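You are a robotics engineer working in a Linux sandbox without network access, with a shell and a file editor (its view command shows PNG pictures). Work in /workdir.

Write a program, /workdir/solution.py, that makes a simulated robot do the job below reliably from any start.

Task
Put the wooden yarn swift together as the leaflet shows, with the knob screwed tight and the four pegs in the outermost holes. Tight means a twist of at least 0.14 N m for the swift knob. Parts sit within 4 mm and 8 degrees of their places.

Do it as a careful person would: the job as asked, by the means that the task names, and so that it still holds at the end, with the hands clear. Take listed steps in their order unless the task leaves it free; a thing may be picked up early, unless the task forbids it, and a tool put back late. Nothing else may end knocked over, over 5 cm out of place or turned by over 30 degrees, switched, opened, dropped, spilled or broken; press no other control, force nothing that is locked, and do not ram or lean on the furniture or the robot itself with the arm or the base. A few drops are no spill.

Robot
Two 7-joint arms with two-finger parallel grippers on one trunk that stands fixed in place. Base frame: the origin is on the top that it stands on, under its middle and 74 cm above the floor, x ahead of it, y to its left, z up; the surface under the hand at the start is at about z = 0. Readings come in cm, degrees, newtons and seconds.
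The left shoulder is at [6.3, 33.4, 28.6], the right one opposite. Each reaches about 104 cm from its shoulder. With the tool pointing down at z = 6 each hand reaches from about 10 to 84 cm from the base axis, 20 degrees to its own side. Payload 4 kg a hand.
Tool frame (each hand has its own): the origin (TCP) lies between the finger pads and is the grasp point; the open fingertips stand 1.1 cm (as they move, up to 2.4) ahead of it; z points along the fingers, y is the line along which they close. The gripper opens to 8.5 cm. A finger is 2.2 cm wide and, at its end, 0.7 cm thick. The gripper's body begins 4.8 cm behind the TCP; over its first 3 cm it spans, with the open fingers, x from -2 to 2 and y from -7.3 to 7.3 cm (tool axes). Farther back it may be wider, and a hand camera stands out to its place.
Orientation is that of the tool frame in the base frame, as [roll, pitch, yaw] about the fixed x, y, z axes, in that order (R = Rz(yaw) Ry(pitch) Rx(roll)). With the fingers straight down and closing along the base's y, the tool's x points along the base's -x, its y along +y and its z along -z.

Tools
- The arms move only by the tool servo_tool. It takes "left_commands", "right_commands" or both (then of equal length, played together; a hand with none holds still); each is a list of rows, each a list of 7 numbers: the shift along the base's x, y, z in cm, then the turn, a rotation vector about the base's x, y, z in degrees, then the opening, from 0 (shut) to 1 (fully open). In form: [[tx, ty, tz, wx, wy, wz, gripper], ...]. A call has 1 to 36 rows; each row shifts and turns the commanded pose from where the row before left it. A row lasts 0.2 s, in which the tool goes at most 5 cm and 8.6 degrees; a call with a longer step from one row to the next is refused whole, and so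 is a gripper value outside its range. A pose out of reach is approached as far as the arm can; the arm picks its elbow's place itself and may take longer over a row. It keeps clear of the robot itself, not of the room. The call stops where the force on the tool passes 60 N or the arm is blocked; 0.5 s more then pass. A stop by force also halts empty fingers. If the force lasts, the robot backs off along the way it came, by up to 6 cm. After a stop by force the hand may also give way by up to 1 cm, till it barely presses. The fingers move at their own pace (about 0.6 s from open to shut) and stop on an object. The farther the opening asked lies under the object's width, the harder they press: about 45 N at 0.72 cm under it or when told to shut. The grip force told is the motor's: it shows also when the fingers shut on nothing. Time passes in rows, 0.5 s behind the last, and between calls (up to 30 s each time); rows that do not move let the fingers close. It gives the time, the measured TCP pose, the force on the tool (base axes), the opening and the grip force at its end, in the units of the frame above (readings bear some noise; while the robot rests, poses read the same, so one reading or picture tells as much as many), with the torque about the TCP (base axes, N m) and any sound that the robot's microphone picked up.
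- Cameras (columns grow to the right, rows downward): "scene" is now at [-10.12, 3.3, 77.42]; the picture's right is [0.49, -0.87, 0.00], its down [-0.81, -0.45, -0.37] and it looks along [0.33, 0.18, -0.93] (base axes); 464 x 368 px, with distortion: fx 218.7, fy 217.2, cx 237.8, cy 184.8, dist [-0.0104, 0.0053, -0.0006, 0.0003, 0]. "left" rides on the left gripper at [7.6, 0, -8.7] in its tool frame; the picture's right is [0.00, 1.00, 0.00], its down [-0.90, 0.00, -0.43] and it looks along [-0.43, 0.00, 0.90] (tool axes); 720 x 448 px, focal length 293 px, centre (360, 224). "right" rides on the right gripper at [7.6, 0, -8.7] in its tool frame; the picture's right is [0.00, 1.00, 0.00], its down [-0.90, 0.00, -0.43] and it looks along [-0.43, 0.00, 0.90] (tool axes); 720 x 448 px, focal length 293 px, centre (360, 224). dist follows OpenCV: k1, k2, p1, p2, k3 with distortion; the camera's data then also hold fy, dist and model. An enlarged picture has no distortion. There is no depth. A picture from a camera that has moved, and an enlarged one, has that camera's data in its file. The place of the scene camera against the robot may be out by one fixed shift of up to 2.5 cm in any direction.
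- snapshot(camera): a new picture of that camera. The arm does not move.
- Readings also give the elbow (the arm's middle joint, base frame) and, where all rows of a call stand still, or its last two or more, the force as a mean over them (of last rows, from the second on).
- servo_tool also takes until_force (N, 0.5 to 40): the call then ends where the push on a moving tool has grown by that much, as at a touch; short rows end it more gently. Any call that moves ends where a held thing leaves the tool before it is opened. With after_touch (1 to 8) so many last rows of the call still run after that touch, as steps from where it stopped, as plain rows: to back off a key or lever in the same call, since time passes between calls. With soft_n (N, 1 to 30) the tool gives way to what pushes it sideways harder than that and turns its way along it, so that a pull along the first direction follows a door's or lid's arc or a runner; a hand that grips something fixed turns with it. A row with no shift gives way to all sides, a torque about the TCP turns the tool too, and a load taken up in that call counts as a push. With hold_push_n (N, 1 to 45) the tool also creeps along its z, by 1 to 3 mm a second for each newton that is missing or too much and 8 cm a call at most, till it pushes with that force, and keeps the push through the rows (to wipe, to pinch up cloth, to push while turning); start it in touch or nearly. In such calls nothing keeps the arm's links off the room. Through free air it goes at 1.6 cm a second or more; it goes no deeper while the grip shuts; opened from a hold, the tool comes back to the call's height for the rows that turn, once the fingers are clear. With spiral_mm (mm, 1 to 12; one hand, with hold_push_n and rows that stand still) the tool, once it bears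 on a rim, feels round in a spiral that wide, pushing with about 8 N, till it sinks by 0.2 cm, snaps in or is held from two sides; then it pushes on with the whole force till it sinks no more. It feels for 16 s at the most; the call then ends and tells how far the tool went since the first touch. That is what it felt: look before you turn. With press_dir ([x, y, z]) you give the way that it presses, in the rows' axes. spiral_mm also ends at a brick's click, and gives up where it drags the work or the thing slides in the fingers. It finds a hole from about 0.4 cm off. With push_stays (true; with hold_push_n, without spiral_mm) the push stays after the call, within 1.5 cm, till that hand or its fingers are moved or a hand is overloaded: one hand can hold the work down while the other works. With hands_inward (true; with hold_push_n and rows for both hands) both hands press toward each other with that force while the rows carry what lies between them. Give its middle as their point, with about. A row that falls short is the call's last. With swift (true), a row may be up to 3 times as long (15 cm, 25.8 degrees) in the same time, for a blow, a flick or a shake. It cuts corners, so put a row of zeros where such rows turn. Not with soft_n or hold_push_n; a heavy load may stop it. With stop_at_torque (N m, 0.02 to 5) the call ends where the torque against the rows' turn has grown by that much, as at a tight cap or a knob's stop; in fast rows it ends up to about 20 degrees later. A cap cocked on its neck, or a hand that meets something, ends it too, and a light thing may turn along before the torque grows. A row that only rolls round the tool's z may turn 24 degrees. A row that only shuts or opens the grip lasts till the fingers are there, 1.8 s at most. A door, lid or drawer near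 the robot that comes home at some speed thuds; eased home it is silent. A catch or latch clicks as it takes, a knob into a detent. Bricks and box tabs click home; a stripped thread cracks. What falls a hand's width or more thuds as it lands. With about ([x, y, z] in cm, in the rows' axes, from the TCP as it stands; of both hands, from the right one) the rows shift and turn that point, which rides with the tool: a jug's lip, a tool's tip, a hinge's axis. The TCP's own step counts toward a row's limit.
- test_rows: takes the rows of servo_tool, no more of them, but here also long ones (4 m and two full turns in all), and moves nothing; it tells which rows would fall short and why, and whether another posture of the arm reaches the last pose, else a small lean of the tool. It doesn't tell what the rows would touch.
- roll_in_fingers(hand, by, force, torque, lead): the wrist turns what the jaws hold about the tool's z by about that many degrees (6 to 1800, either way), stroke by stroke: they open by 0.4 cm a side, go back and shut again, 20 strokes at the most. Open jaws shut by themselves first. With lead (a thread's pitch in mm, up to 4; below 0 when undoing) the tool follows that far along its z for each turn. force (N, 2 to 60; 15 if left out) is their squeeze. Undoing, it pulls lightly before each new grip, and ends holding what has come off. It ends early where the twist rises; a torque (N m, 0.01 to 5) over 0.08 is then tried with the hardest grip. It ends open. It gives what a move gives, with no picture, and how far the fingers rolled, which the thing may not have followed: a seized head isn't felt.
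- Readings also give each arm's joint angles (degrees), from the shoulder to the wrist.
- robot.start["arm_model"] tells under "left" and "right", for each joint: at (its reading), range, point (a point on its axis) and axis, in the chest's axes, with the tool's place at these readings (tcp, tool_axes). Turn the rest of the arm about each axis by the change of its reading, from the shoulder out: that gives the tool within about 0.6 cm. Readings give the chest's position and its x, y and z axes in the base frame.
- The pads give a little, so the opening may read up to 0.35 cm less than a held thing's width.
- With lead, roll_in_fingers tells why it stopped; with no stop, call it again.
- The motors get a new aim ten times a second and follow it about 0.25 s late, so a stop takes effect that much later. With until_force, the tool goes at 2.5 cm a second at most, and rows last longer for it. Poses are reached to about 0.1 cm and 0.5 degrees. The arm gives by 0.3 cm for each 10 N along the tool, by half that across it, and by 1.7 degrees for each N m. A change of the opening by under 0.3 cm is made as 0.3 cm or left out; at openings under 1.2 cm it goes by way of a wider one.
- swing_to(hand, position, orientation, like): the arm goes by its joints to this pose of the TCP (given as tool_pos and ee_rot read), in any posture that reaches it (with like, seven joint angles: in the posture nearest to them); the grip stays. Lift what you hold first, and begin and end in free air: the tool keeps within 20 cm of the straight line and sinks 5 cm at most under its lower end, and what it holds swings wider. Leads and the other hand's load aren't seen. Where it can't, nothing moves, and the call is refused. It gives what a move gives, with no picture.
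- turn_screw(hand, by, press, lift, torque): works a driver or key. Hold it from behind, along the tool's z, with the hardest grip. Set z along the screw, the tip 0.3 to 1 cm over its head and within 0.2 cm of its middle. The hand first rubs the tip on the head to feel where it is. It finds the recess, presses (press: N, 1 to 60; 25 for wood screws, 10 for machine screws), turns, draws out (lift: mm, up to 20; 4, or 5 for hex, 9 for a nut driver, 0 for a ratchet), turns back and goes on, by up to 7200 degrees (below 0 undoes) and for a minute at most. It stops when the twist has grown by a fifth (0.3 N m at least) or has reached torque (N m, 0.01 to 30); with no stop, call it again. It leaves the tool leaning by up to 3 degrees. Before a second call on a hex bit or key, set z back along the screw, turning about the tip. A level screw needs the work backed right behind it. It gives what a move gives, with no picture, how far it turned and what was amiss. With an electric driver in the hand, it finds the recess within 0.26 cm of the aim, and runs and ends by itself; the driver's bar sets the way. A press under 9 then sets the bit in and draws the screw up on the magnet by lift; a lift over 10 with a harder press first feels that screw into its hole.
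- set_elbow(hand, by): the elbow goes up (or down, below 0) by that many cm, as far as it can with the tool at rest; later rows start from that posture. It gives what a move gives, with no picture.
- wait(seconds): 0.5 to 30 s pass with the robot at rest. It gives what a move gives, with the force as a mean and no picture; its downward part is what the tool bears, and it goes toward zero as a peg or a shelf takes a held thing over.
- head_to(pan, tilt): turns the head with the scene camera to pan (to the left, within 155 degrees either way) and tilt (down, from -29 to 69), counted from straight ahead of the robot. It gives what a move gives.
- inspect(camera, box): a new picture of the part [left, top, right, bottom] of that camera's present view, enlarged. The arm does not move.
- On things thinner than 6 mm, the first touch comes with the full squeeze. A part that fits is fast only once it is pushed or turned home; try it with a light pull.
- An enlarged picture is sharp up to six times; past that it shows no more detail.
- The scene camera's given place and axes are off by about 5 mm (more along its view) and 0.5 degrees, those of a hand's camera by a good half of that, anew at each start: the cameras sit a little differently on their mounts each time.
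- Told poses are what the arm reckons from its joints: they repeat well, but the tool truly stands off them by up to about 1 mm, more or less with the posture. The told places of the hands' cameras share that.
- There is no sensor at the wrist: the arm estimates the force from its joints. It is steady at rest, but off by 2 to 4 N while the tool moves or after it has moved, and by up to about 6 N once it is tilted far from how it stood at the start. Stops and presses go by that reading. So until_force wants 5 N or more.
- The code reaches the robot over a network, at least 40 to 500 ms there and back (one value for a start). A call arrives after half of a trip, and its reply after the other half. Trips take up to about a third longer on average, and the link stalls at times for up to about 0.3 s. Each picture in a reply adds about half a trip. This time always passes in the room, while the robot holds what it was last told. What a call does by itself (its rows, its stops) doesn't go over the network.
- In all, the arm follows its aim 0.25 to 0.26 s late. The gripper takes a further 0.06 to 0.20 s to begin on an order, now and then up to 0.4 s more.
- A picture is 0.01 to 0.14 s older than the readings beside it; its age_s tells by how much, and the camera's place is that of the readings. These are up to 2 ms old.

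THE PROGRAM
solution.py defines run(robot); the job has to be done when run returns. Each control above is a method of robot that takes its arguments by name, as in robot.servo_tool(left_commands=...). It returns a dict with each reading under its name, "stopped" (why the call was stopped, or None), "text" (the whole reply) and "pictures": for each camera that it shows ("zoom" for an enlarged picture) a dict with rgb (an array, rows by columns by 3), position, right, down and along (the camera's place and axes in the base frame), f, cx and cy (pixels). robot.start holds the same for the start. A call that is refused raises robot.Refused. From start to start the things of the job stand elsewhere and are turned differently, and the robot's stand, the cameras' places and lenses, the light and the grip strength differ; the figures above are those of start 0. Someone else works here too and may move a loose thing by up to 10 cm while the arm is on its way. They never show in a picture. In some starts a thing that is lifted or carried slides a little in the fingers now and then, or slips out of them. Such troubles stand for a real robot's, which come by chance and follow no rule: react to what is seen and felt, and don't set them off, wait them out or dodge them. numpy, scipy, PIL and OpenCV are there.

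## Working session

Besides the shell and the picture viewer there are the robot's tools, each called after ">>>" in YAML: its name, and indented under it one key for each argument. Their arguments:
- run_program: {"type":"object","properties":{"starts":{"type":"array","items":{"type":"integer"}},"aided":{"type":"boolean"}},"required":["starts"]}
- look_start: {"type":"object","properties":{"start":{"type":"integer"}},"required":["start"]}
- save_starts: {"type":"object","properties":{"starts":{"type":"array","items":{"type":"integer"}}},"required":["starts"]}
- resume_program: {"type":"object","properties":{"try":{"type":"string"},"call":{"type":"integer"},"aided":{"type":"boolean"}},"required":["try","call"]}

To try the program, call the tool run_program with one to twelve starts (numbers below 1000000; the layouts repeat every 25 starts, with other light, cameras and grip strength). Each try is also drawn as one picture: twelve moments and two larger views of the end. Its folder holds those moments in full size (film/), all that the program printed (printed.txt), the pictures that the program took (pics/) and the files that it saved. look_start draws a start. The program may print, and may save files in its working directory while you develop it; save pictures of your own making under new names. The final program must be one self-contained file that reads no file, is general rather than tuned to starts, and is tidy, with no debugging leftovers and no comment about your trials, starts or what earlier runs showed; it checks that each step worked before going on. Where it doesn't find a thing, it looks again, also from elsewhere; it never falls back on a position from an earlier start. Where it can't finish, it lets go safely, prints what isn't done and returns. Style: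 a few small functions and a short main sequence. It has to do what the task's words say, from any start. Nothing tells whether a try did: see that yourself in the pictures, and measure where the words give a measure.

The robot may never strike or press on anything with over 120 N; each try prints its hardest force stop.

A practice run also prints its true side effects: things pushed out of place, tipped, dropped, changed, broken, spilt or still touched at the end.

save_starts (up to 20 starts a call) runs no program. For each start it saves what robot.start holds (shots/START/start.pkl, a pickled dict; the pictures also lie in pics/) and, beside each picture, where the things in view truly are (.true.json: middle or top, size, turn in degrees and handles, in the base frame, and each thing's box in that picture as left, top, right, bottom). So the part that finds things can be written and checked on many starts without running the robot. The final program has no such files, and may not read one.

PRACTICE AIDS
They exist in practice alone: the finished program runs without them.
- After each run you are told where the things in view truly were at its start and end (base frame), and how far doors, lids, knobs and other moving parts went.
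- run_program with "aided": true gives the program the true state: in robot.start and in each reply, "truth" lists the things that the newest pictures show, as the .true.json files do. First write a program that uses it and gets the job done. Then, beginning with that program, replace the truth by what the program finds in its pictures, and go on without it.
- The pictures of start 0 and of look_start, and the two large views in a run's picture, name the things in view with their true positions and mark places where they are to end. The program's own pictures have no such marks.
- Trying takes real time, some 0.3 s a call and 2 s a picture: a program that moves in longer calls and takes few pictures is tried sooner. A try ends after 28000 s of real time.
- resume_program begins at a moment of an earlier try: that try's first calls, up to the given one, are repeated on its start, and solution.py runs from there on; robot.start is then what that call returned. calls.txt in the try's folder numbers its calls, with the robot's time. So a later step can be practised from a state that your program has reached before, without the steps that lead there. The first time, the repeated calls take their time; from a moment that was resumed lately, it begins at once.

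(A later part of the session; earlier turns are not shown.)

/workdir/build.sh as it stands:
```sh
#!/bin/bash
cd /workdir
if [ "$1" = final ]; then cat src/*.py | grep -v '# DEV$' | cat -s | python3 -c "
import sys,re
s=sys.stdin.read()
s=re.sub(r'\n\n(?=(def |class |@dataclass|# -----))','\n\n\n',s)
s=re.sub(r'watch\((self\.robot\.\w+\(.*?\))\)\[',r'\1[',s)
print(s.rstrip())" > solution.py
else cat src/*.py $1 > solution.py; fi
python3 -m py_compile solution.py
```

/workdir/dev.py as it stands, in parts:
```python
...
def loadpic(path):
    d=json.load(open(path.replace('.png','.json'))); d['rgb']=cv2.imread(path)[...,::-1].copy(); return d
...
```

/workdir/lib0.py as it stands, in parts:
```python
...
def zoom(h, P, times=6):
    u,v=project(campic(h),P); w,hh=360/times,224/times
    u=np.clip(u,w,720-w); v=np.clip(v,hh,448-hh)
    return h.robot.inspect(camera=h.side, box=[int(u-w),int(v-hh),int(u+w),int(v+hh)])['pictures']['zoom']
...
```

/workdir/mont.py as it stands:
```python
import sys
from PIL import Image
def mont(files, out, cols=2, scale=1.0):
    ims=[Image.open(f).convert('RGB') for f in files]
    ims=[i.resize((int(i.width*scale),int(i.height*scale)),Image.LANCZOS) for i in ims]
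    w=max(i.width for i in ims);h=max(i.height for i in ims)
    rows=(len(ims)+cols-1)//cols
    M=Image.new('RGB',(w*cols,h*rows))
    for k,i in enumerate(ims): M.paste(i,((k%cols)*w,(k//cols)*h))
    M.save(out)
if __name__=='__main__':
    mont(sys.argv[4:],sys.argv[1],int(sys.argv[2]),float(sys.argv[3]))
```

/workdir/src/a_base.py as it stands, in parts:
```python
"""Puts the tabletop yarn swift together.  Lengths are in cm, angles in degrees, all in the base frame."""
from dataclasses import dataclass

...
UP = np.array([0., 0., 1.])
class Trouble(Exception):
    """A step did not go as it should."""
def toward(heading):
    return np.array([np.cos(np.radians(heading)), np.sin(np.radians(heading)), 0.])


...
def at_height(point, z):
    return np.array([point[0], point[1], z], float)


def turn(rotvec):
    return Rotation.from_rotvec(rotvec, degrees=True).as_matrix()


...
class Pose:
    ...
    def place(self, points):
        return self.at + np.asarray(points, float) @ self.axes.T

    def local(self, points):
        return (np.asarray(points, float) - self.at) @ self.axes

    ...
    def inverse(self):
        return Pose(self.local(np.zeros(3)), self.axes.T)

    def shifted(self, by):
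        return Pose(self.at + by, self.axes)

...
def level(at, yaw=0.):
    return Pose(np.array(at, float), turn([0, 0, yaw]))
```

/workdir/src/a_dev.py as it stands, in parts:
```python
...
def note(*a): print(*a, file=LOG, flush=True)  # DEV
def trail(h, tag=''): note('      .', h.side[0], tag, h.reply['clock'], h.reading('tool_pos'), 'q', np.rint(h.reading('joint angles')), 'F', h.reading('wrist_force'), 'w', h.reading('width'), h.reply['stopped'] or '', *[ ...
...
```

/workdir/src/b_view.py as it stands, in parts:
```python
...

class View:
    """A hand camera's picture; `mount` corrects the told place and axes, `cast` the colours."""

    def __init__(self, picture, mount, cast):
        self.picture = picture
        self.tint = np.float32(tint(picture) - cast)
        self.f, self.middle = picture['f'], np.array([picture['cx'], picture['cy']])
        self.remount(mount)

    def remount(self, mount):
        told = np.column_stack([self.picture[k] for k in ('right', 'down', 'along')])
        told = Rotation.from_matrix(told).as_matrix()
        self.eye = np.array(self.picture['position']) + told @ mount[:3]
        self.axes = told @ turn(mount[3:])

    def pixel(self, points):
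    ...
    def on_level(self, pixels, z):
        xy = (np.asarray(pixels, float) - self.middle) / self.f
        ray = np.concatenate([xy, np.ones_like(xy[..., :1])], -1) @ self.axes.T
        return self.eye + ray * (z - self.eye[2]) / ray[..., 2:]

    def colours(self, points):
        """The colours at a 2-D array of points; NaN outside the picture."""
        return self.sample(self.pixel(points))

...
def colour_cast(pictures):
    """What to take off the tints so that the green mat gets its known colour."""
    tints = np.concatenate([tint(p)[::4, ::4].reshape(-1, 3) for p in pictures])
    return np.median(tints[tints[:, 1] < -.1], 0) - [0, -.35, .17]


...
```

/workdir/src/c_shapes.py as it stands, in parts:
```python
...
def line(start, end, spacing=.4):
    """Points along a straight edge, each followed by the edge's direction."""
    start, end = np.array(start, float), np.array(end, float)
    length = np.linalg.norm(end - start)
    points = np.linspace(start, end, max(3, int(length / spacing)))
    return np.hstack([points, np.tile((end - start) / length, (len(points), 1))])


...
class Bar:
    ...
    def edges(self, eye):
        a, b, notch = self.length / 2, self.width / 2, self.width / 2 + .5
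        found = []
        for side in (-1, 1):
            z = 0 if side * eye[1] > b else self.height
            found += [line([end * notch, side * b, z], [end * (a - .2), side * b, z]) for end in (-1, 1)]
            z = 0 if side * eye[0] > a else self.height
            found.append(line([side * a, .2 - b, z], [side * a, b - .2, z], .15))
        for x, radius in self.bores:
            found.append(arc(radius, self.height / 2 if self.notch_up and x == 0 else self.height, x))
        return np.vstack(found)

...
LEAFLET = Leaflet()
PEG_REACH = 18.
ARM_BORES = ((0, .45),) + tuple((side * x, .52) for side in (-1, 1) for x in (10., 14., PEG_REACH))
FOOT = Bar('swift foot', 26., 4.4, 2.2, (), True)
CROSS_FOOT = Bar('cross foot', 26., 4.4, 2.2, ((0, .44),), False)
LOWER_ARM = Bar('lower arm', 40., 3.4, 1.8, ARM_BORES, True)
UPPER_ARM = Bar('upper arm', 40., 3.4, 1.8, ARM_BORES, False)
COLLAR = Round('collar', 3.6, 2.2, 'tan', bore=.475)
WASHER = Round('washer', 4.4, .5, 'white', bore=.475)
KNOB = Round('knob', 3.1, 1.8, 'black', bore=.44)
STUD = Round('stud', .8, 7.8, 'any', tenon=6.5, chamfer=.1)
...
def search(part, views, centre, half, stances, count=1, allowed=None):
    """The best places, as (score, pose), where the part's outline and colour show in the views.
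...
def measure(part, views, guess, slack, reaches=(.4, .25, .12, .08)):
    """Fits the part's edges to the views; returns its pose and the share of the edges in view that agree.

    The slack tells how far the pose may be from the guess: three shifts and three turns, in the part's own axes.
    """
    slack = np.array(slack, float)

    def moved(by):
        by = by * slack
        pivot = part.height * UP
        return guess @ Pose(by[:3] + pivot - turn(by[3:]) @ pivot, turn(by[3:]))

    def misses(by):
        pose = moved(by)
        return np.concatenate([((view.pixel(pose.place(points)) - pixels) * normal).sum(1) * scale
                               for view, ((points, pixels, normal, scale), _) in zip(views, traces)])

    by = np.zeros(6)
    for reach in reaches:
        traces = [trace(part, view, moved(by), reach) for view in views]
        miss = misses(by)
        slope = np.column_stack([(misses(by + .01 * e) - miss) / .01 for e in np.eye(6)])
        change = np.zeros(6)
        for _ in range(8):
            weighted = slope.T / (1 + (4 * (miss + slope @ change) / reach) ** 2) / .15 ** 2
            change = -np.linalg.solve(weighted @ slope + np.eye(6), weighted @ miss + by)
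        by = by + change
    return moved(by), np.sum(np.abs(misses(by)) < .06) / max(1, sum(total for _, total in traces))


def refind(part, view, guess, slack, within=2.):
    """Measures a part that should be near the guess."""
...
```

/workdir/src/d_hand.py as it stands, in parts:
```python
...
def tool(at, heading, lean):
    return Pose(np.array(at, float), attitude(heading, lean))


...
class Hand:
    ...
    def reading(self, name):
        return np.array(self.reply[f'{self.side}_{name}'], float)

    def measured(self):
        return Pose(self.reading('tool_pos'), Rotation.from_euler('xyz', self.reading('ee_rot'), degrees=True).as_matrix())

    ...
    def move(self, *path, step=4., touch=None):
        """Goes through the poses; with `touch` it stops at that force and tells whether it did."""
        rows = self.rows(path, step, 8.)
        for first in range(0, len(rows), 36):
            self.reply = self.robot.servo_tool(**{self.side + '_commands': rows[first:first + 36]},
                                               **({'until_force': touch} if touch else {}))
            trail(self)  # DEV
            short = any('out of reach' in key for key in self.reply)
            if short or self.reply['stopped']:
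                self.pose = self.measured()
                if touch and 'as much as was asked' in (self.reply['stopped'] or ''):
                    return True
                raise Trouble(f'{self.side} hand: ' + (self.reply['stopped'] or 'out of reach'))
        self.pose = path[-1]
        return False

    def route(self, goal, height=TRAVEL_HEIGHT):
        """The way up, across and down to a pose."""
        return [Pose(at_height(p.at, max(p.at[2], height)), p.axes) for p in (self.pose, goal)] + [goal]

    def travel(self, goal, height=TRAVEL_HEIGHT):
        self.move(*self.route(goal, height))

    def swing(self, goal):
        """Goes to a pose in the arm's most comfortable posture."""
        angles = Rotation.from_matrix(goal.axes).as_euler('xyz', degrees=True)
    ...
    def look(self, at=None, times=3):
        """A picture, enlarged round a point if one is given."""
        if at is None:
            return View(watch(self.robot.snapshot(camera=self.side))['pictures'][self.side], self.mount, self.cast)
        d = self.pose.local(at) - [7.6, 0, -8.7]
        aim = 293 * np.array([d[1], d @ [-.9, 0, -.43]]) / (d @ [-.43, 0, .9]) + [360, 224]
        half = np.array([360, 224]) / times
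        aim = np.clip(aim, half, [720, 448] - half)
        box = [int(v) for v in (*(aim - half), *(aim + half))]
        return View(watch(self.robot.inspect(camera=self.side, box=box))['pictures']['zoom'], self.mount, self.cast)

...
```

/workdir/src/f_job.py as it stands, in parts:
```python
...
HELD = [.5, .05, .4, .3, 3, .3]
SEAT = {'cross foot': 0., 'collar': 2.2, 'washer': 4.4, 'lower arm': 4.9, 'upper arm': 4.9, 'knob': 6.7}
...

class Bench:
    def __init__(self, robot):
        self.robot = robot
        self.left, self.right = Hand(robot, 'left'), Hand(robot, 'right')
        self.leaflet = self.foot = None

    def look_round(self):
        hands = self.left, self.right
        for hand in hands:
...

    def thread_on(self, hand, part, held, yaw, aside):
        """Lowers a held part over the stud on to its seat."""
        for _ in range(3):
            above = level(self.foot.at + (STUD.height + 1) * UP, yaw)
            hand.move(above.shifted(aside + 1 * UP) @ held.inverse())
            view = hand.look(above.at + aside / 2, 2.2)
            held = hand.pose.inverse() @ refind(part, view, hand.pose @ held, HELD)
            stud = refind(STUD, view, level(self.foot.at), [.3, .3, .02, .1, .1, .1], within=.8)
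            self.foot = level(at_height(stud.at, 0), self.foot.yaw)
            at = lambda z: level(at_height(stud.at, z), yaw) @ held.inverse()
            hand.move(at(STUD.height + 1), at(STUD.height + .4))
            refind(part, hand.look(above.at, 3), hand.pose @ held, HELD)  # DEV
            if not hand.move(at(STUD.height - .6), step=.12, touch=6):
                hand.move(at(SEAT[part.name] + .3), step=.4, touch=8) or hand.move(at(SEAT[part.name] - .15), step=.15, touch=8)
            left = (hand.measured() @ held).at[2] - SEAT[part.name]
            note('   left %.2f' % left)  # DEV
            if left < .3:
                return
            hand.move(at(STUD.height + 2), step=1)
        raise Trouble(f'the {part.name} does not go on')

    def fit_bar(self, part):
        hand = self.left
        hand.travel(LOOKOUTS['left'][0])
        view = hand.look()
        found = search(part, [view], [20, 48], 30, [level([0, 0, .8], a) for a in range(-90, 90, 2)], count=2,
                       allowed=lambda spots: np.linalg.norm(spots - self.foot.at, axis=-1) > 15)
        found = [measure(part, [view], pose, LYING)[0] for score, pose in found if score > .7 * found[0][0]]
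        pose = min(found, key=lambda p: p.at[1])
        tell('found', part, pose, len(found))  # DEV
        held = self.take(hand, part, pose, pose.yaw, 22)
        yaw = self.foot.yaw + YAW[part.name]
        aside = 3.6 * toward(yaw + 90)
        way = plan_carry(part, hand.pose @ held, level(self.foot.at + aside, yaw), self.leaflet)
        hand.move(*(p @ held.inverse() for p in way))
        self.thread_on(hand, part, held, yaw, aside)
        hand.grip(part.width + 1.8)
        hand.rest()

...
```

```bash
cd /workdir; R=runs/011_start12; python3 mont.py pics/m.png 2 .9 $R/ov001.jpg $R/ov003.jpg $R/ov004.jpg $R/ov005.jpg; grep -m1 "as much" $R/log.txt | cut -c100-; grep -n "" $R/calls.txt | sed -n '36,50p' | tr '\n' ';'
```

```text
9 stopped in row 7 (left hand): the force on the tool changed by as much as was asked; the commanded pose now lies on the row's line, as far along as the tool got
36:36 72.9 s snapshot;37:37 76.5 s servo_tool;38:38 76.7 s snapshot;39:39 77.6 s servo_tool;40:40 79.9 s servo_tool;41:41 81.7 s servo_tool;42:42 87.5 s servo_tool;43:43 88.4 s servo_tool;44:44 88.5 s inspect;45:45 89.8 s servo_tool;46:46 89.9 s inspect;47:47 92.5 s servo_tool;48:48 94.6 s servo_tool;49:49 96.2 s servo_tool;50:50 97.1 s servo_tool;
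```

View /workdir/pics/m.png

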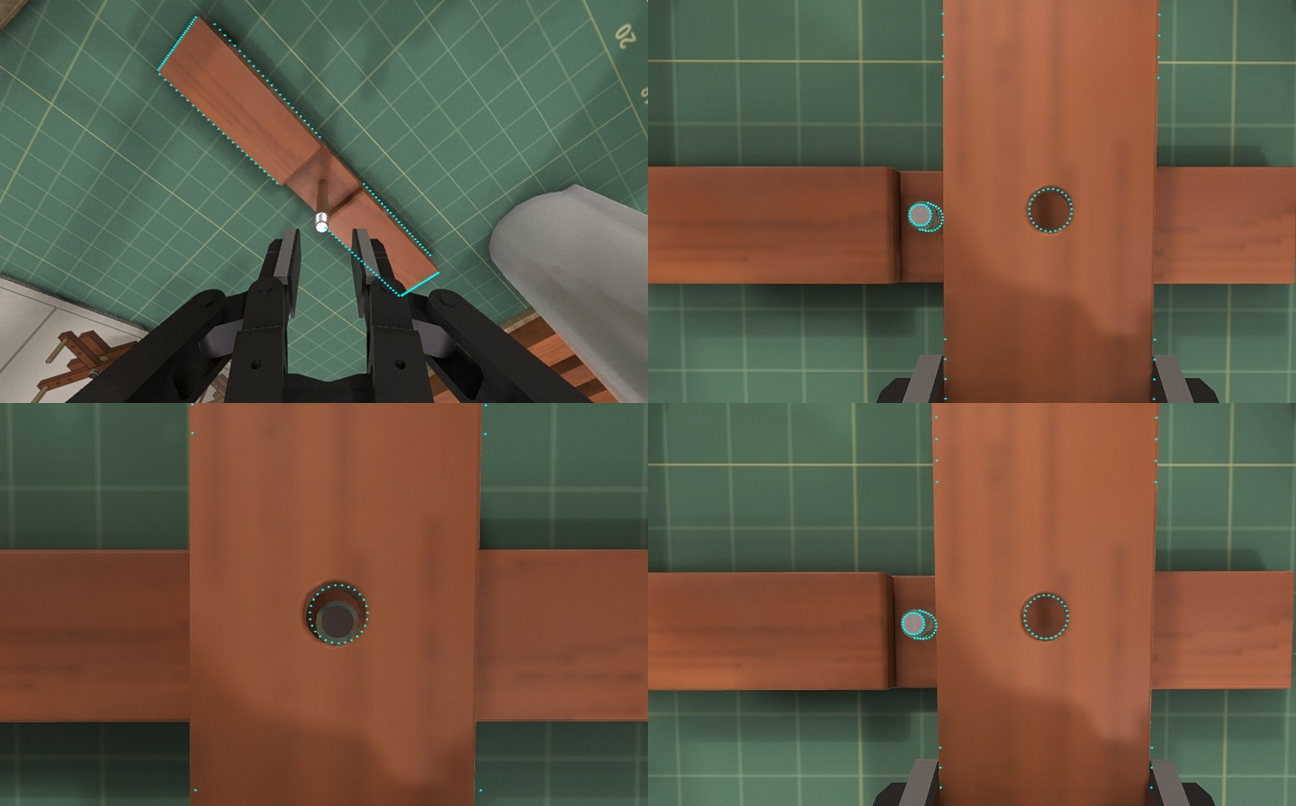

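```bash
cd /workdir; cat > t6.py <<'EOF'
from dev import *
def radius(v,c,z,r0,r1):
    c=at_height(c,z)
    for it in range(3):
        a=np.radians(np.arange(0,360,6)); d=np.c_[np.cos(a),np.sin(a),0*a]; rr=np.arange(r0,r1,.005)
        pr=v.colours(c+d[:,None]*rr[None,:,None])*[1,1.5,1]; s=np.linalg.norm(pr[:,6:]-pr[:,:-6],axis=-1); s=np.nan_to_num(s)
        r=rr[3:-3][s.argmax(1)]
        f=least_squares(lambda p:p[0]+d[:,:2]@p[1:]-r,[np.median(r),0,0],loss='cauchy',f_scale=.01).x; c=c+[f[1],f[2],0]
    return round(f[0],3),c
R='runs/011_start12/pics/'
m=np.array([-0.04,-0.21,-0.43,-0.12,0.05,-0.09])
for f in sorted(glob.glob(R+'*zoom.png'))[:2]:
    v=View(loadpic(f),m,0); print(f,v.eye)
v=View(loadpic(sorted(glob.glob(R+'*zoom.png'))[0]),m,0); print('cross',radius(v,[17.98,19.19],12.01,.3,.65), 'stud',radius(v,[17.81,15.61],7.8,.15,.37))
v=View(loadpic(sorted(glob.glob(R+'*zoom.png'))[1]),m,0); print('cross',radius(v,[17.85,15.54],10.4,.42,.65))
# run 008: ratios of bore to known widths
R='runs/008_start12/pics/'
for f,kind,W,px in (('046',0,1.8,(366,333)),('066',0,2.2,(366,322)),('094',1,1.7,(362,144)),('118',1,1.7,(362,143))):
    v=View(loadpic(R+f+'_zoom.png'),np.zeros(6),0); z=v.eye[2]-11; c=v.on_level(px,z)
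    b=radius(v,c,z,.36,.62)
    if kind==0: o=radius(v,b[1],z,W*.75,W*1.25)[0]
    else:
        d=v.axes[:,0]*[1,1,0]; rr=np.arange(1.2,2.3,.005); o=0
        for sg in (1,-1):
            pr=v.colours(b[1]+np.linspace(-1,1,9)[:,None,None]*np.cross(d,UP)+sg*d*rr[None,:,None]).mean(0); o+=rr[3:-3][np.linalg.norm(pr[6:]-pr[:-6],axis=-1).argmax()]/2
    print(f,b[0],o,'bore radius',round(b[0]*W/o,3))
EOF
python3 t6.py
```

```text
runs/011_start12/pics/057_zoom.png [18.89 19.05 24.07]
runs/011_start12/pics/059_zoom.png [18.72 15.33 22.44]
cross (np.float64(0.465), array([17.97, 19.18, 12.01])) stud (np.float64(0.302), array([17.81, 15.61,  7.8 ]))
cross (np.float64(0.461), array([17.83, 15.49, 10.4 ]))
046 0.4 1.589 bore radius 0.453
066 0.377 1.798 bore radius 0.461
094 0.378 1.387499999999996 bore radius 0.463
118 0.385 1.5099999999999933 bore radius 0.433
```

```bash
cd /workdir; python3 - <<'EOF'
s=open('/workdir/src/c_shapes.py').read()
s=s.replace("((0, .45),)","((0, BORE),)").replace("((0, .44),)","((0, BORE),)").replace("bore=.475","bore=BORE").replace("bore=.44","bore=BORE").replace("PEG_REACH = 18.\n","BORE, PEG_REACH = .46, 18.\n")
s=s.replace("""            found += [line([end * notch, side * b, z], [end * (a - .2), side * b, z]) for end in (-1, 1)]
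""","""            gap = notch if self.notch_up == (z > 0) else .1
            found += [line([end * gap, side * b, z], [end * (a - .2), side * b, z], .3) for end in (-1, 1)]
""")
s=s.replace("""        change = np.zeros(6)
        for _ in range(8):
            weighted = slope.T / (1 + (4 * (miss + slope @ change) / reach) ** 2) / .15 ** 2
""","""        noise = 1.2 * np.concatenate([scale for (_, _, _, scale), _ in traces])
        change = np.zeros(6)
        for _ in range(8):
            weighted = slope.T / (1 + (4 * (miss + slope @ change) / reach) ** 2) / noise ** 2
""")
open('/workdir/src/c_shapes.py','w').write(s)
EOF
cat > resume.py <<'EOF'

def resume(robot, mounts=None):
    robot.start = robot.wait(seconds=.5)
    b = Bench(robot)
    for h in (b.left, b.right):
        h.opening = 0 if h.reading('gripper_force') > 10 else float(h.reading('width'))
        h.mount = np.array(mounts[h.side]); h.cast = colour_cast([h.look().picture])
    return b
M12 = {'left': [-0.04, -0.21, -0.43, -0.12, 0.05, -0.09], 'right': [-0.02, -0.03, -0.4, -0.06, -0.12, -0.04]}
EOF
cat > exp.py <<'EOF'

def run(robot):
    b = resume(robot, M12); hand = b.left; part = CROSS_FOOT
    held = hand.pose.inverse() @ level([17.98, 19.19, 9.81]); foot = np.array([17.81, 15.61, 0])
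    for off in ([0,0],[0,.08],[0,-.08],[.08,0],[-.08,0],[0,.16],[.16,0],[0,-.24]):
        aside = np.array([0, 3.6, 0])
        hand.move(level(foot + aside + 9.8 * UP) @ held.inverse())
        view = hand.look(foot + aside / 2 + 9 * UP, 1.6)
        held = hand.pose.inverse() @ refind(part, view, hand.pose @ held, HELD)
        foot = at_height(refind(STUD, view, level(foot), [.3, .3, .02, .1, .1, .1], within=.8).at, 0)
        at = lambda z: level(foot + [*off, z]) @ held.inverse()
        hand.move(at(8.8), at(7.1))
        p = refind(part, hand.look(foot + 9 * UP, 2), hand.pose @ held, HELD)
        hit = hand.move(at(4.5), step=.1, touch=5)
        m = hand.measured() @ held
        print(off, 'seen off', p.at - foot, 'tilt %.1f' % p.tilt, 'hit', hit, 'z %.2f' % m.at[2], hand.reading('wrist_force'))
        hand.move(hand.pose.shifted((9.8 - m.at[2]) * UP), step=1)
EOF
cat resume.py exp.py > e.py; ./build.sh e.py
```

```text
(no output)
```

>>> resume_program:
  try: "011_start12"
  call: 43
  aided: true

```text
start 12: the program ran to its end; ended at 158 s after 51 calls; force stops 0; side effects: swift cross is still touched; picture: runs/012_start12/film.png
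truly, at the start (base frame, cm): swift foot middle [16.3, 14.7, 3.9], turned -92.0 degrees; cross foot middle [19.2, 44.0, 1.9], turned 2.0 degrees; swift arm middle [18.9, 51.0, 1.7], turned 2.0 degrees; swift arm middle [18.7, 57.6, 1.7], turned 2.0 degrees; wooden collar middle [10.3, -8.3, 3.2], turned -103.0 degrees; nylon washer middle [9.5, -16.3, 3.2], turned -103.0 degrees; yarn peg middle [22.5, -11.1, 5.6], turned -103.0 degrees; yarn peg middle [27.8, -12.3, 5.6], turned -103.0 degrees; yarn peg middle [20.7, -18.9, 5.6], turned -103.0 degrees; yarn peg middle [26.0, -20.1, 5.6], turned -103.0 degrees; swift knob middle [16.5, -10.2, 3.0], turned -103.0 degrees; yarn swift leaflet middle [52.7, 13.7, 13.3], turned -77.0 degrees; long parts board middle [19.0, 50.6, 0.4], turned -88.0 degrees; peg rack board middle [17.7, -14.1, 1.5], turned -103.0 degrees
truly, at the end (base frame, cm): swift foot middle [17.9, 15.5, 3.9], turned -90.0 degrees; cross foot middle [18.0, 15.3, 11.0], turned 0.0 degrees; swift arm middle [18.9, 51.0, 1.7], turned 2.0 degrees; swift arm middle [18.7, 57.6, 1.7], turned 2.0 degrees; wooden collar middle [10.3, -8.3, 3.2], turned -103.0 degrees; nylon washer middle [9.5, -16.3, 3.2], turned -103.0 degrees; yarn peg middle [22.5, -11.1, 5.6], turned -103.0 degrees; yarn peg middle [27.8, -12.3, 5.6], turned -103.0 degrees; yarn peg middle [20.7, -18.9, 5.6], turned -103.0 degrees; yarn peg middle [26.0, -20.1, 5.6], turned -103.0 degrees; swift knob middle [16.5, -10.2, 3.0], turned -103.0 degrees; peg rack board middle [17.7, -14.1, 1.5], turned -103.0 degrees; yarn swift leaflet middle [52.7, 13.7, 13.3], turned -77.0 degrees; yellow t-shirt middle [52.1, -42.2, -0.1], its own corners (two of the hem, then the upper outer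 ends) [[28.9, -25.9, 0.2], [28.9, -59.2, 0.2], [63.3, -60.4, -8.7], [63.6, -17.3, 0.3]], the middle of its top edge [72.4, -42.5, 0.2], 100% lying open; long parts board middle [19.0, 50.6, 0.4], turned -88.0 degrees
[0, 0] seen off [-0.08 -0.03  7.13] tilt 0.1 hit False z 4.55 [ 1.6 -0.4 -1.4]
[0, 0.08] seen off [0.06 0.06 7.14] tilt 0.5 hit False z 4.48 [ 1.1  0.2 -2.6]
[0, -0.08] seen off [ 0.06 -0.15  7.12] tilt 0.5 hit True z 5.62 [ 0.5 -0.3 -2. ]
[0.08, 0] seen off [ 0.   -0.06  7.02] tilt 0.7 hit True z 5.66 [ 1.7  0.2 -0.1]
[-0.08, 0] seen off [-0.06  0.01  7.13] tilt 0.1 hit False z 4.52 [ 1.1 -0.4 -2.5]
[0, 0.16] seen off [0.11 0.18 7.16] tilt 0.7 hit True z 6.65 [ 1.5  0.4 -0.9]
[0.16, 0] seen off [0.23 0.03 7.14] tilt 0.7 hit True z 5.95 [ 0.3  0.1 -2.6]
[0, -0.24] seen off [ 0.04 -0.21  7.12] tilt 0.2 hit True z 6.64 [ 0.6  0.  -1.9]
```

```bash
cd /workdir
cat > exp.py <<'EOF'

def run(robot):
    b = resume(robot, M12); hand = b.left; part = CROSS_FOOT
    held = hand.pose.inverse() @ level([17.98, 19.19, 9.81]); foot = np.array([17.81, 15.61, 0])
    for k in range(8):
        aside = np.array([0, 3.6 * (-1) ** k, 0])
        hand.move(level(foot + aside + 9.8 * UP) @ held.inverse())
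        view = hand.look(foot + aside / 2 + 9 * UP, 1.6)
        held = hand.pose.inverse() @ refind(part, view, hand.pose @ held, HELD)
        foot = at_height(refind(STUD, view, level(foot), [.3, .3, .02, .1, .1, .1], within=.8).at, 0)
        at = lambda z: level(at_height(foot, z)) @ held.inverse()
        hand.move(at(8.8), at(7.3))
        p = refind(part, hand.look(foot + 9 * UP, 2), hand.pose @ held, HELD)
        o = ['first', (p.at - foot)[:2], 'read', ((hand.measured() @ held).at - foot)[:2], 'tilt %.1f' % p.tilt]
        held = hand.pose.inverse() @ p
        hit = hand.move(at(7.0), at(6.0), step=.1, touch=5)
        v = hand.look(foot + 8 * UP, 2); p = refind(part, v, hand.pose @ held, HELD)
        o += ['second', (p.at - foot)[:2], 'tilt %.1f' % p.tilt, hit]
        try: o += ['tip', (refind(STUD, v, level(foot), [.3, .3, .02, .1, .1, .1], within=.3).at - foot)[:2]]
        except Trouble: pass
        held = hand.pose.inverse() @ p
        hit = hand.move(at(5.8), at(4.8), step=.1, touch=5)
        m = hand.measured() @ held
        print(foot[:2], *o, 'hit', hit, 'z %.2f' % m.at[2])
        hand.move(hand.pose.shifted((9.8 - m.at[2]) * UP), step=1)
EOF
cat resume.py exp.py > e.py; ./build.sh e.py
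```

```text
(no output)
```

>>> resume_program:
  try: "011_start12"
  call: 43

```text
start 12: the program ran to its end; ended at 172 s after 67 calls; force stops 0; side effects: swift cross is still touched; picture: runs/013_start12/film.png
truly, at the start (base frame, cm): swift foot middle [16.3, 14.7, 3.9], turned -92.0 degrees; cross foot middle [19.2, 44.0, 1.9], turned 2.0 degrees; swift arm middle [18.9, 51.0, 1.7], turned 2.0 degrees; swift arm middle [18.7, 57.6, 1.7], turned 2.0 degrees; wooden collar middle [10.3, -8.3, 3.2], turned -103.0 degrees; nylon washer middle [9.5, -16.3, 3.2], turned -103.0 degrees; yarn peg middle [22.5, -11.1, 5.6], turned -103.0 degrees; yarn peg middle [27.8, -12.3, 5.6], turned -103.0 degrees; yarn peg middle [20.7, -18.9, 5.6], turned -103.0 degrees; yarn peg middle [26.0, -20.1, 5.6], turned -103.0 degrees; swift knob middle [16.5, -10.2, 3.0], turned -103.0 degrees; yarn swift leaflet middle [52.7, 13.7, 13.3], turned -77.0 degrees; long parts board middle [19.0, 50.6, 0.4], turned -88.0 degrees; peg rack board middle [17.7, -14.1, 1.5], turned -103.0 degrees
truly, at the end (base frame, cm): swift foot middle [18.1, 15.5, 3.9], turned -90.0 degrees; cross foot middle [18.2, 15.5, 11.0], turned 0.0 degrees; swift arm middle [18.9, 51.0, 1.7], turned 2.0 degrees; swift arm middle [18.7, 57.6, 1.7], turned 2.0 degrees; wooden collar middle [10.3, -8.3, 3.2], turned -103.0 degrees; nylon washer middle [9.5, -16.3, 3.2], turned -103.0 degrees; yarn peg middle [22.5, -11.1, 5.6], turned -103.0 degrees; yarn peg middle [27.8, -12.3, 5.6], turned -103.0 degrees; yarn peg middle [20.7, -18.9, 5.6], turned -103.0 degrees; yarn peg middle [26.0, -20.1, 5.6], turned -103.0 degrees; swift knob middle [16.5, -10.2, 3.0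], turned -103.0 degrees; peg rack board middle [17.7, -14.1, 1.5], turned -103.0 degrees; yarn swift leaflet middle [52.7, 13.7, 13.3], turned -77.0 degrees; yellow t-shirt middle [52.1, -42.2, -0.1], its own corners (two of the hem, then the upper outer ends) [[28.9, -25.9, 0.2], [28.9, -59.2, 0.2], [63.3, -60.4, -8.7], [63.6, -17.3, 0.3]], the middle of its top edge [72.4, -42.5, 0.2], 100% lying open; long parts board middle [19.0, 50.6, 0.4], turned -88.0 degrees
[17.81 15.56] first [-0.03  0.06] read [0.04 0.  ] tilt 0.3 second [-0.11 -0.09] tilt 0.3 False tip [-0.03 -0.  ] hit True z 5.67
[17.83 15.57] first [-0.    0.04] read [0.03 0.05] tilt 0.5 second [-0.1  -0.08] tilt 0.6 False tip [-0.01  0.01] hit True z 5.63
[17.85 15.56] first [ 0.03 -0.1 ] read [ 0.07 -0.08] tilt 0.4 second [-0.1   0.04] tilt 0.1 False tip [0.   0.02] hit True z 5.64
[17.87 15.58] first [ 0.04 -0.  ] read [0.04 0.01] tilt 0.2 second [-0.14  0.02] tilt 0.0 False tip [-0.01  0.01] hit True z 5.55
[17.87 15.57] first [0. 0.] read [-0.07  0.08] tilt 0.5 second [0.17 0.05] tilt 0.3 False tip [0.01 0.01] hit True z 5.58
[17.87 15.52] first [-0.01  0.07] read [0.02 0.02] tilt 0.5 second [-0.16  0.05] tilt 0.5 False tip [0.   0.07] hit True z 5.60
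[18.03 15.47] first [-0.03 -0.04] read [-0.01 -0.03] tilt 0.1 second [-0.17  0.04] tilt 0.1 False tip [-0.02  0.05] hit True z 5.63
[18.04 15.52] first [ 0.18 -0.02] read [ 0.11 -0.02] tilt 0.1 second [-0.15 -0.  ] tilt 0.2 True tip [-0.03 -0.04] hit True z 5.62
```

```bash
cd /workdir; R=runs/013_start12; python3 - <<'EOF'
import cv2,numpy as np
R='/workdir/runs/013_start12/'
rows=[]
for k in (2,3,5,6,14,15):
    im=cv2.imread(R+'ov%03d.jpg'%k); rows.append(cv2.resize(im[150:290,290:430],None,fx=3,fy=3,interpolation=cv2.INTER_CUBIC))
cv2.imwrite('/workdir/pics/m.png',np.vstack([np.hstack(rows[0::2]),np.hstack(rows[1::2])]))
EOF
head -32 $R/log.txt | grep -v "(ov" | cut -c1-150
```

```text
      . l  91.0 [22.87 19.01 12.65] q [-20.  40. -67. 125.  25.  57. 116.] F [ 1.1  0.4 -2.2] w 4.39 
   refind cross foot [17.88 19.09  9.76] yaw -0.2 tilt 0.5 0.94 0.99 [ 0.07 -0.12 -0.04] 
   refind stud [17.81 15.56  0.  ] yaw -0.0 tilt 0.0 0.94 0.93 [ 0.   -0.05  0.  ] 
      . l  92.3 [22.72 15.54 10.27] q [-11.  43. -63. 124.  27.  52. 110.] F [ 0.8 -0.2 -2.7] w 4.39 
   refind cross foot [17.79 15.62  7.3 ] yaw -0.2 tilt 0.3 0.92 0.95 [-0.03  0.06 -0.  ] 
      . l  96.0 [22.78 15.45  8.92] q [-10.  45. -61. 125.  29.  50. 109.] F [ 0.8  1.6 -2.4] w 4.39 
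   refind cross foot [17.7  15.48  6.05] yaw 0.2 tilt 0.3 0.96 0.88 [-0.11 -0.09  0.05] 
   refind stud [17.79 15.56  0.  ] yaw -0.0 tilt 0.0 0.98 1.0 [-0.03 -0.    0.  ] 
      . l  98.7 [22.85 15.61  8.52] q [-10.  45. -60. 125.  29.  50. 109.] F [ 0.7  0.1 -0.4] w 4.39 stopped in row 8 (left hand): the force on the to
      . l  100.4 [22.92 15.58 12.72] q [-14.  41. -66. 123.  24.  56. 112.] F [ 0.6 -0.4 -3.7] w 4.39 
      . l  101.2 [22.84 12.   12.55] q [ -6.  43. -64. 119.  23.  57. 108.] F [ 0.8  0.4 -2.4] w 4.39 
   refind cross foot [17.89 12.05  9.75] yaw -0.2 tilt 0.3 0.96 0.98 [ 0.07  0.09 -0.05] 
   refind stud [17.83 15.57  0.  ] yaw 0.0 tilt 0.0 0.96 0.81 [0.01 0.   0.  ] 
      . l  102.6 [22.83 15.56 10.19] q [-11.  44. -62. 124.  27.  53. 110.] F [ 1.1  1.4 -1.6] w 4.39 
   refind cross foot [17.82 15.61  7.35] yaw 0.2 tilt 0.5 0.93 0.97 [-0.    0.04  0.05] 
      . l  106.4 [22.8  15.45  8.95] q [ -9.  44. -61. 125.  29.  50. 109.] F [ 1.2 -0.7 -1.9] w 4.39 
   refind cross foot [17.72 15.49  6.01] yaw 0.1 tilt 0.6 0.96 0.86 [-0.1  -0.08  0.01] 
   refind stud [17.81 15.58  0.  ] yaw -0.0 tilt 0.0 0.97 1.0 [-0.01  0.01  0.  ] 
      . l  109.3 [22.88 15.54  8.45] q [ -9.  46. -60. 125.  30.  50. 109.] F [ 1.2  0.3 -2.1] w 4.39 stopped in row 10 (left hand): the force on the 
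      . l  111.0 [22.91 15.57 12.69] q [-13.  41. -66. 122.  24.  57. 112.] F [ 1.5  1.1 -3. ] w 4.39 
      . l  111.8 [22.93 19.19 12.71] q [-21.  40. -68. 125.  25.  57. 116.] F [ 0.9 -0.2 -2.8] w 4.39 
   refind cross foot [17.96 19.2   9.81] yaw 0.3 tilt 0.7 0.96 0.97 [0.13 0.03 0.01] 
```

View /workdir/pics/m.png

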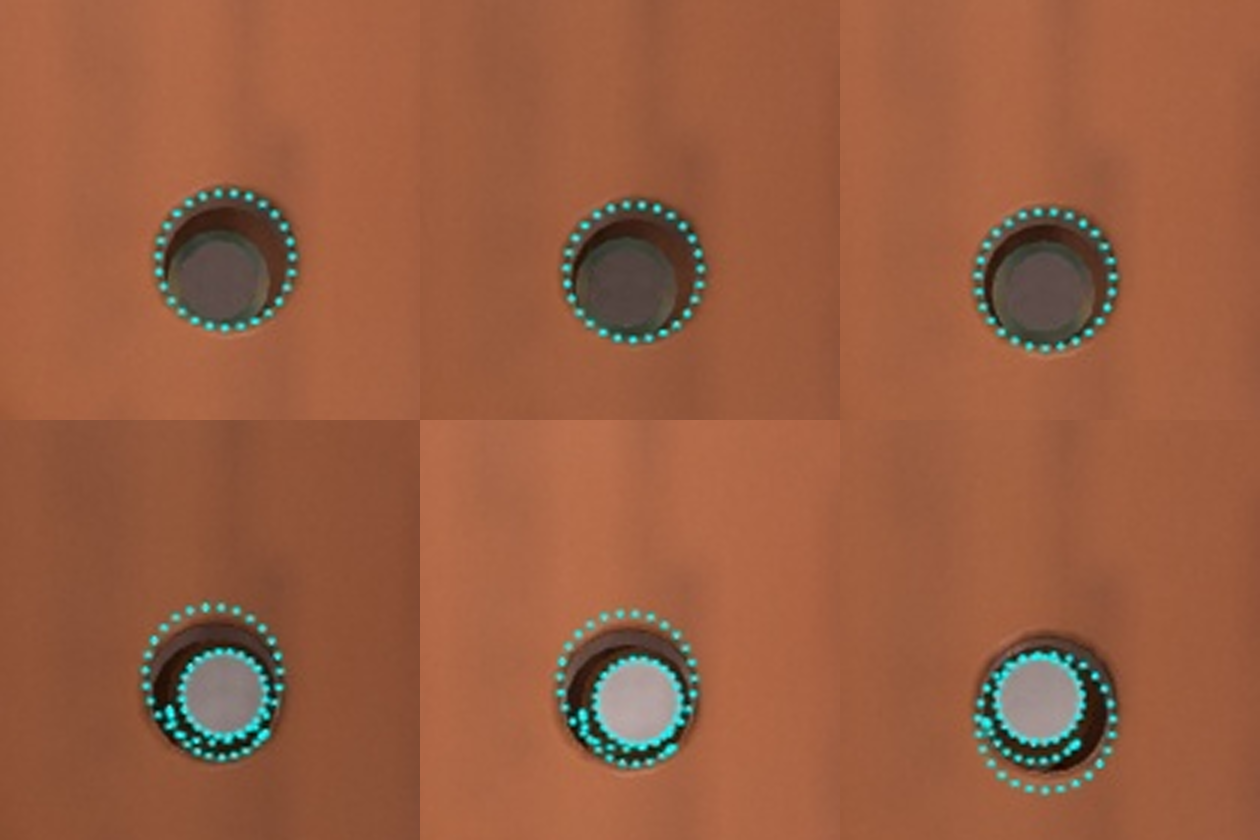

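```bash
cd /workdir; cat > t7.py <<'EOF'
from dev import *
P=[];A=[]
for s in range(13):
    st=pickle.load(open(f'shots/{s}/start.pkl','rb'))
    for side in ('left','right'):
        T=Pose(np.array(st[side+'_tool_pos']),Rotation.from_euler('xyz',st[side+'_ee_rot'],degrees=True).as_matrix()); p=st['pictures'][side]
        P.append(T.local(p['position'])); A.append(T.axes.T@np.array(p['along']))
np.set_printoptions(precision=4)
print(np.mean(P,0),np.std(P,0),np.mean(A,0),np.std(A,0),np.degrees(np.arcsin(np.mean(A,0)[0])))
EOF
python3 t7.py
```

```text
[ 7.6438 -0.0141 -8.699 ] [0.0515 0.0465 0.035 ] [-0.43    0.0001  0.9028] [0.0008 0.0007 0.0004] -25.47073122315976
```

```bash
cd /workdir; python3 - <<'EOF'
s=open('/workdir/src/b_view.py').read()
s=s.replace("class View:","CAMERA = Pose(np.array([7.64, 0, -8.7]), turn([0, -25.47, 0]) @ turn([0, 0, 90]))\n\n\nclass View:")
s=s.replace("""        self.remount(mount)

    def remount(self, mount):
        told = np.column_stack([self.picture[k] for k in ('right', 'down', 'along')])
        told = Rotation.from_matrix(told).as_matrix()
        self.eye = np.array(self.picture['position']) + told @ mount[:3]
        self.axes = told @ turn(mount[3:])
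""","""        axes = Rotation.from_matrix(np.column_stack([picture[k] for k in ('right', 'down', 'along')])).as_matrix()
        self.told = Pose(np.array(picture['position']), axes)
        self.tool = self.told @ CAMERA.inverse()
        self.remount(mount)

    def remount(self, mount):
        self.eye, self.axes = self.told.place(mount[:3]), self.told.axes @ turn(mount[3:])
""")
open('/workdir/src/b_view.py','w').write(s)
s=open('/workdir/src/d_hand.py').read()
s=s.replace("""        d = self.pose.local(at) - [7.6, 0, -8.7]
        aim = 293 * np.array([d[1], d @ [-.9, 0, -.43]]) / (d @ [-.43, 0, .9]) + [360, 224]
""","""        ray = (self.pose @ CAMERA).local(at)
        aim = 293 * ray[:2] / ray[2] + [360, 224]
""")
a=s.index("        rows = self.rows(path, step, 8.)"); b=s.index("    def route")
s=s[:a]+'''        rows = self.rows(path, step, 8.)
        for first in range(0, len(rows), 36):
            self.reply = self.robot.servo_tool(**{self.side + '_commands': rows[first:first + 36]},
                                               **({'until_force': touch} if touch else {}))
            trail(self)  # DEV
            stopped = self.reply['stopped'] or ''
            if 'as much as was asked' in stopped:
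                self.follow(rows[:first + int(re.search(r'row (\\d+)', stopped)[1])])
                return True
            if stopped or any('out of reach' in key for key in self.reply):
                self.pose = self.measured()
                raise Trouble(f'{self.side} hand: ' + (stopped or 'out of reach'))
        self.pose = path[-1]
        return False

    def follow(self, rows):
        """Books rows that a touch cut short: the commanded pose lies on the last one's line, level with the tool."""
        for row in np.array(rows):
            self.pose = Pose(self.pose.at + row[:3], turn(row[3:6]) @ self.pose.axes)
        way = row[:3] / (np.linalg.norm(row[:3]) + 1e-9)
        self.pose = self.pose.shifted(way * (way @ (self.measured().at - self.pose.at)))

'''+s[b:]
open('/workdir/src/d_hand.py','w').write(s)
s=open('/workdir/src/f_job.py').read()
a=s.index("    def thread_on"); b=s.index("    def fit_bar")
s=s[:a]+'''    def thread_on(self, hand, part, held, yaw, aside):
        """Lowers a held part over the stud on to its seat."""
        recess = part.height / 2 if isinstance(part, Bar) and not part.notch_up else 0
        for _ in range(3):
            above = level(self.foot.at + (STUD.height + 2) * UP, yaw)
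            hand.move(above.shifted(aside) @ held.inverse())
            view = hand.look(above.at + aside / 2, 1.7)
            held = view.tool.inverse() @ refind(part, view, view.tool @ held, HELD)
            stud = refind(STUD, view, level(self.foot.at), [.3, .3, .02, .1, .1, .1], within=.8)
            self.foot = level(at_height(stud.at, 0), self.foot.yaw)
            base, seat = level(self.foot.at, yaw) @ held.inverse(), SEAT[part.name]
            hand.move(base.shifted((STUD.height + 1.5) * UP), base.shifted((STUD.height + .4 - recess) * UP), step=1.5)
            if peck(hand, base.shifted(max(STUD.height - 1.6 - recess, seat + .1) * UP)):
                hand.move(base.shifted(min(seat + 2.6, hand.pose.at[2] - base.at[2]) * UP), step=.3, touch=8) or hand.move(base.shifted((seat - .1) * UP), step=.15, touch=8)
            left = (hand.measured() @ held).at[2] - seat
            note('   left %.2f' % left)  # DEV
            if left < .9:
                return
            hand.move(base.shifted((STUD.height + 2) * UP), step=1)
        raise Trouble(f'the {part.name} does not go on')

'''+s[b:]
s=s.replace("class Bench:",'''def peck(hand, goal, tries=14):
    """Goes gently down to the goal; where the load catches, it lifts it a little and tries beside that spot."""
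    for k in range(tries):
        aim = goal.shifted(.035 * np.sqrt(k) * toward(137.5 * k))
        if k:
            hand.move(Pose(at_height(aim.at, hand.pose.at[2] + .3), aim.axes))
        if not hand.move(aim, step=.1, touch=5):
            note('   pecks', k)  # DEV
            return True
    return False


class Bench:''')
open('/workdir/src/f_job.py','w').write(s)
EOF
sed -i 's/^from dataclasses/import re\nfrom dataclasses/' src/a_base.py; python3 -c "
from dev import *
print(CAMERA.axes.T)"; ./build.sh
```

```text
[[ 0.    1.    0.  ]
 [-0.9   0.   -0.43]
 [-0.43  0.    0.9 ]]
```

>>> run_program:
  starts: [12]
  aided: true

```text
start 12: the program ran to its end; ended at 299 s after 155 calls; force stops 0; side effects: none; picture: runs/014_start12/film.png
truly, at the start (base frame, cm): swift foot middle [16.3, 14.7, 3.9], turned -92.0 degrees; cross foot middle [19.2, 44.0, 1.9], turned 2.0 degrees; swift arm middle [18.9, 51.0, 1.7], turned 2.0 degrees; swift arm middle [18.7, 57.6, 1.7], turned 2.0 degrees; wooden collar middle [10.3, -8.3, 3.2], turned -103.0 degrees; nylon washer middle [9.5, -16.3, 3.2], turned -103.0 degrees; yarn peg middle [22.5, -11.1, 5.6], turned -103.0 degrees; yarn peg middle [27.8, -12.3, 5.6], turned -103.0 degrees; yarn peg middle [20.7, -18.9, 5.6], turned -103.0 degrees; yarn peg middle [26.0, -20.1, 5.6], turned -103.0 degrees; swift knob middle [16.5, -10.2, 3.0], turned -103.0 degrees; yarn swift leaflet middle [52.7, 13.7, 13.3], turned -77.0 degrees; long parts board middle [19.0, 50.6, 0.4], turned -88.0 degrees; peg rack board middle [17.7, -14.1, 1.5], turned -103.0 degrees
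truly, at the end (base frame, cm): swift foot middle [17.7, 15.7, 3.9], turned -90.0 degrees; cross foot middle [17.7, 15.7, 1.1], turned 0.0 degrees; swift arm middle [17.7, 15.7, 5.8], turned -90.0 degrees; swift arm middle [17.7, 15.7, 5.8], turned 0.0 degrees; nylon washer middle [17.7, 15.7, 4.6], turned -103.0 degrees; yarn peg middle [22.5, -11.1, 5.6], turned -103.0 degrees; yarn peg middle [27.8, -12.3, 5.6], turned -103.0 degrees; yarn peg middle [20.7, -18.9, 5.6], turned -103.0 degrees; yarn peg middle [26.0, -20.1, 5.6], turned -103.0 degrees; swift knob middle [16.5, -10.2, 3.0], turned -103.0 degrees; long parts board middle [19.0, 50.6, 0.4], turned -88.0 degrees; peg rack board middle [17.7, -14.1, 1.5], turned -103.0 degrees; yellow t-shirt middle [52.1, -42.2, -0.1], its own corners (two of the hem, then the upper outer ends) [[28.9, -25.9, 0.2], [28.9, -59.2, 0.2], [63.3, -60.4, -8.7], [63.6, -17.3, 0.3]], the middle of its top edge [72.4, -42.5, 0.2], 100% lying open
```

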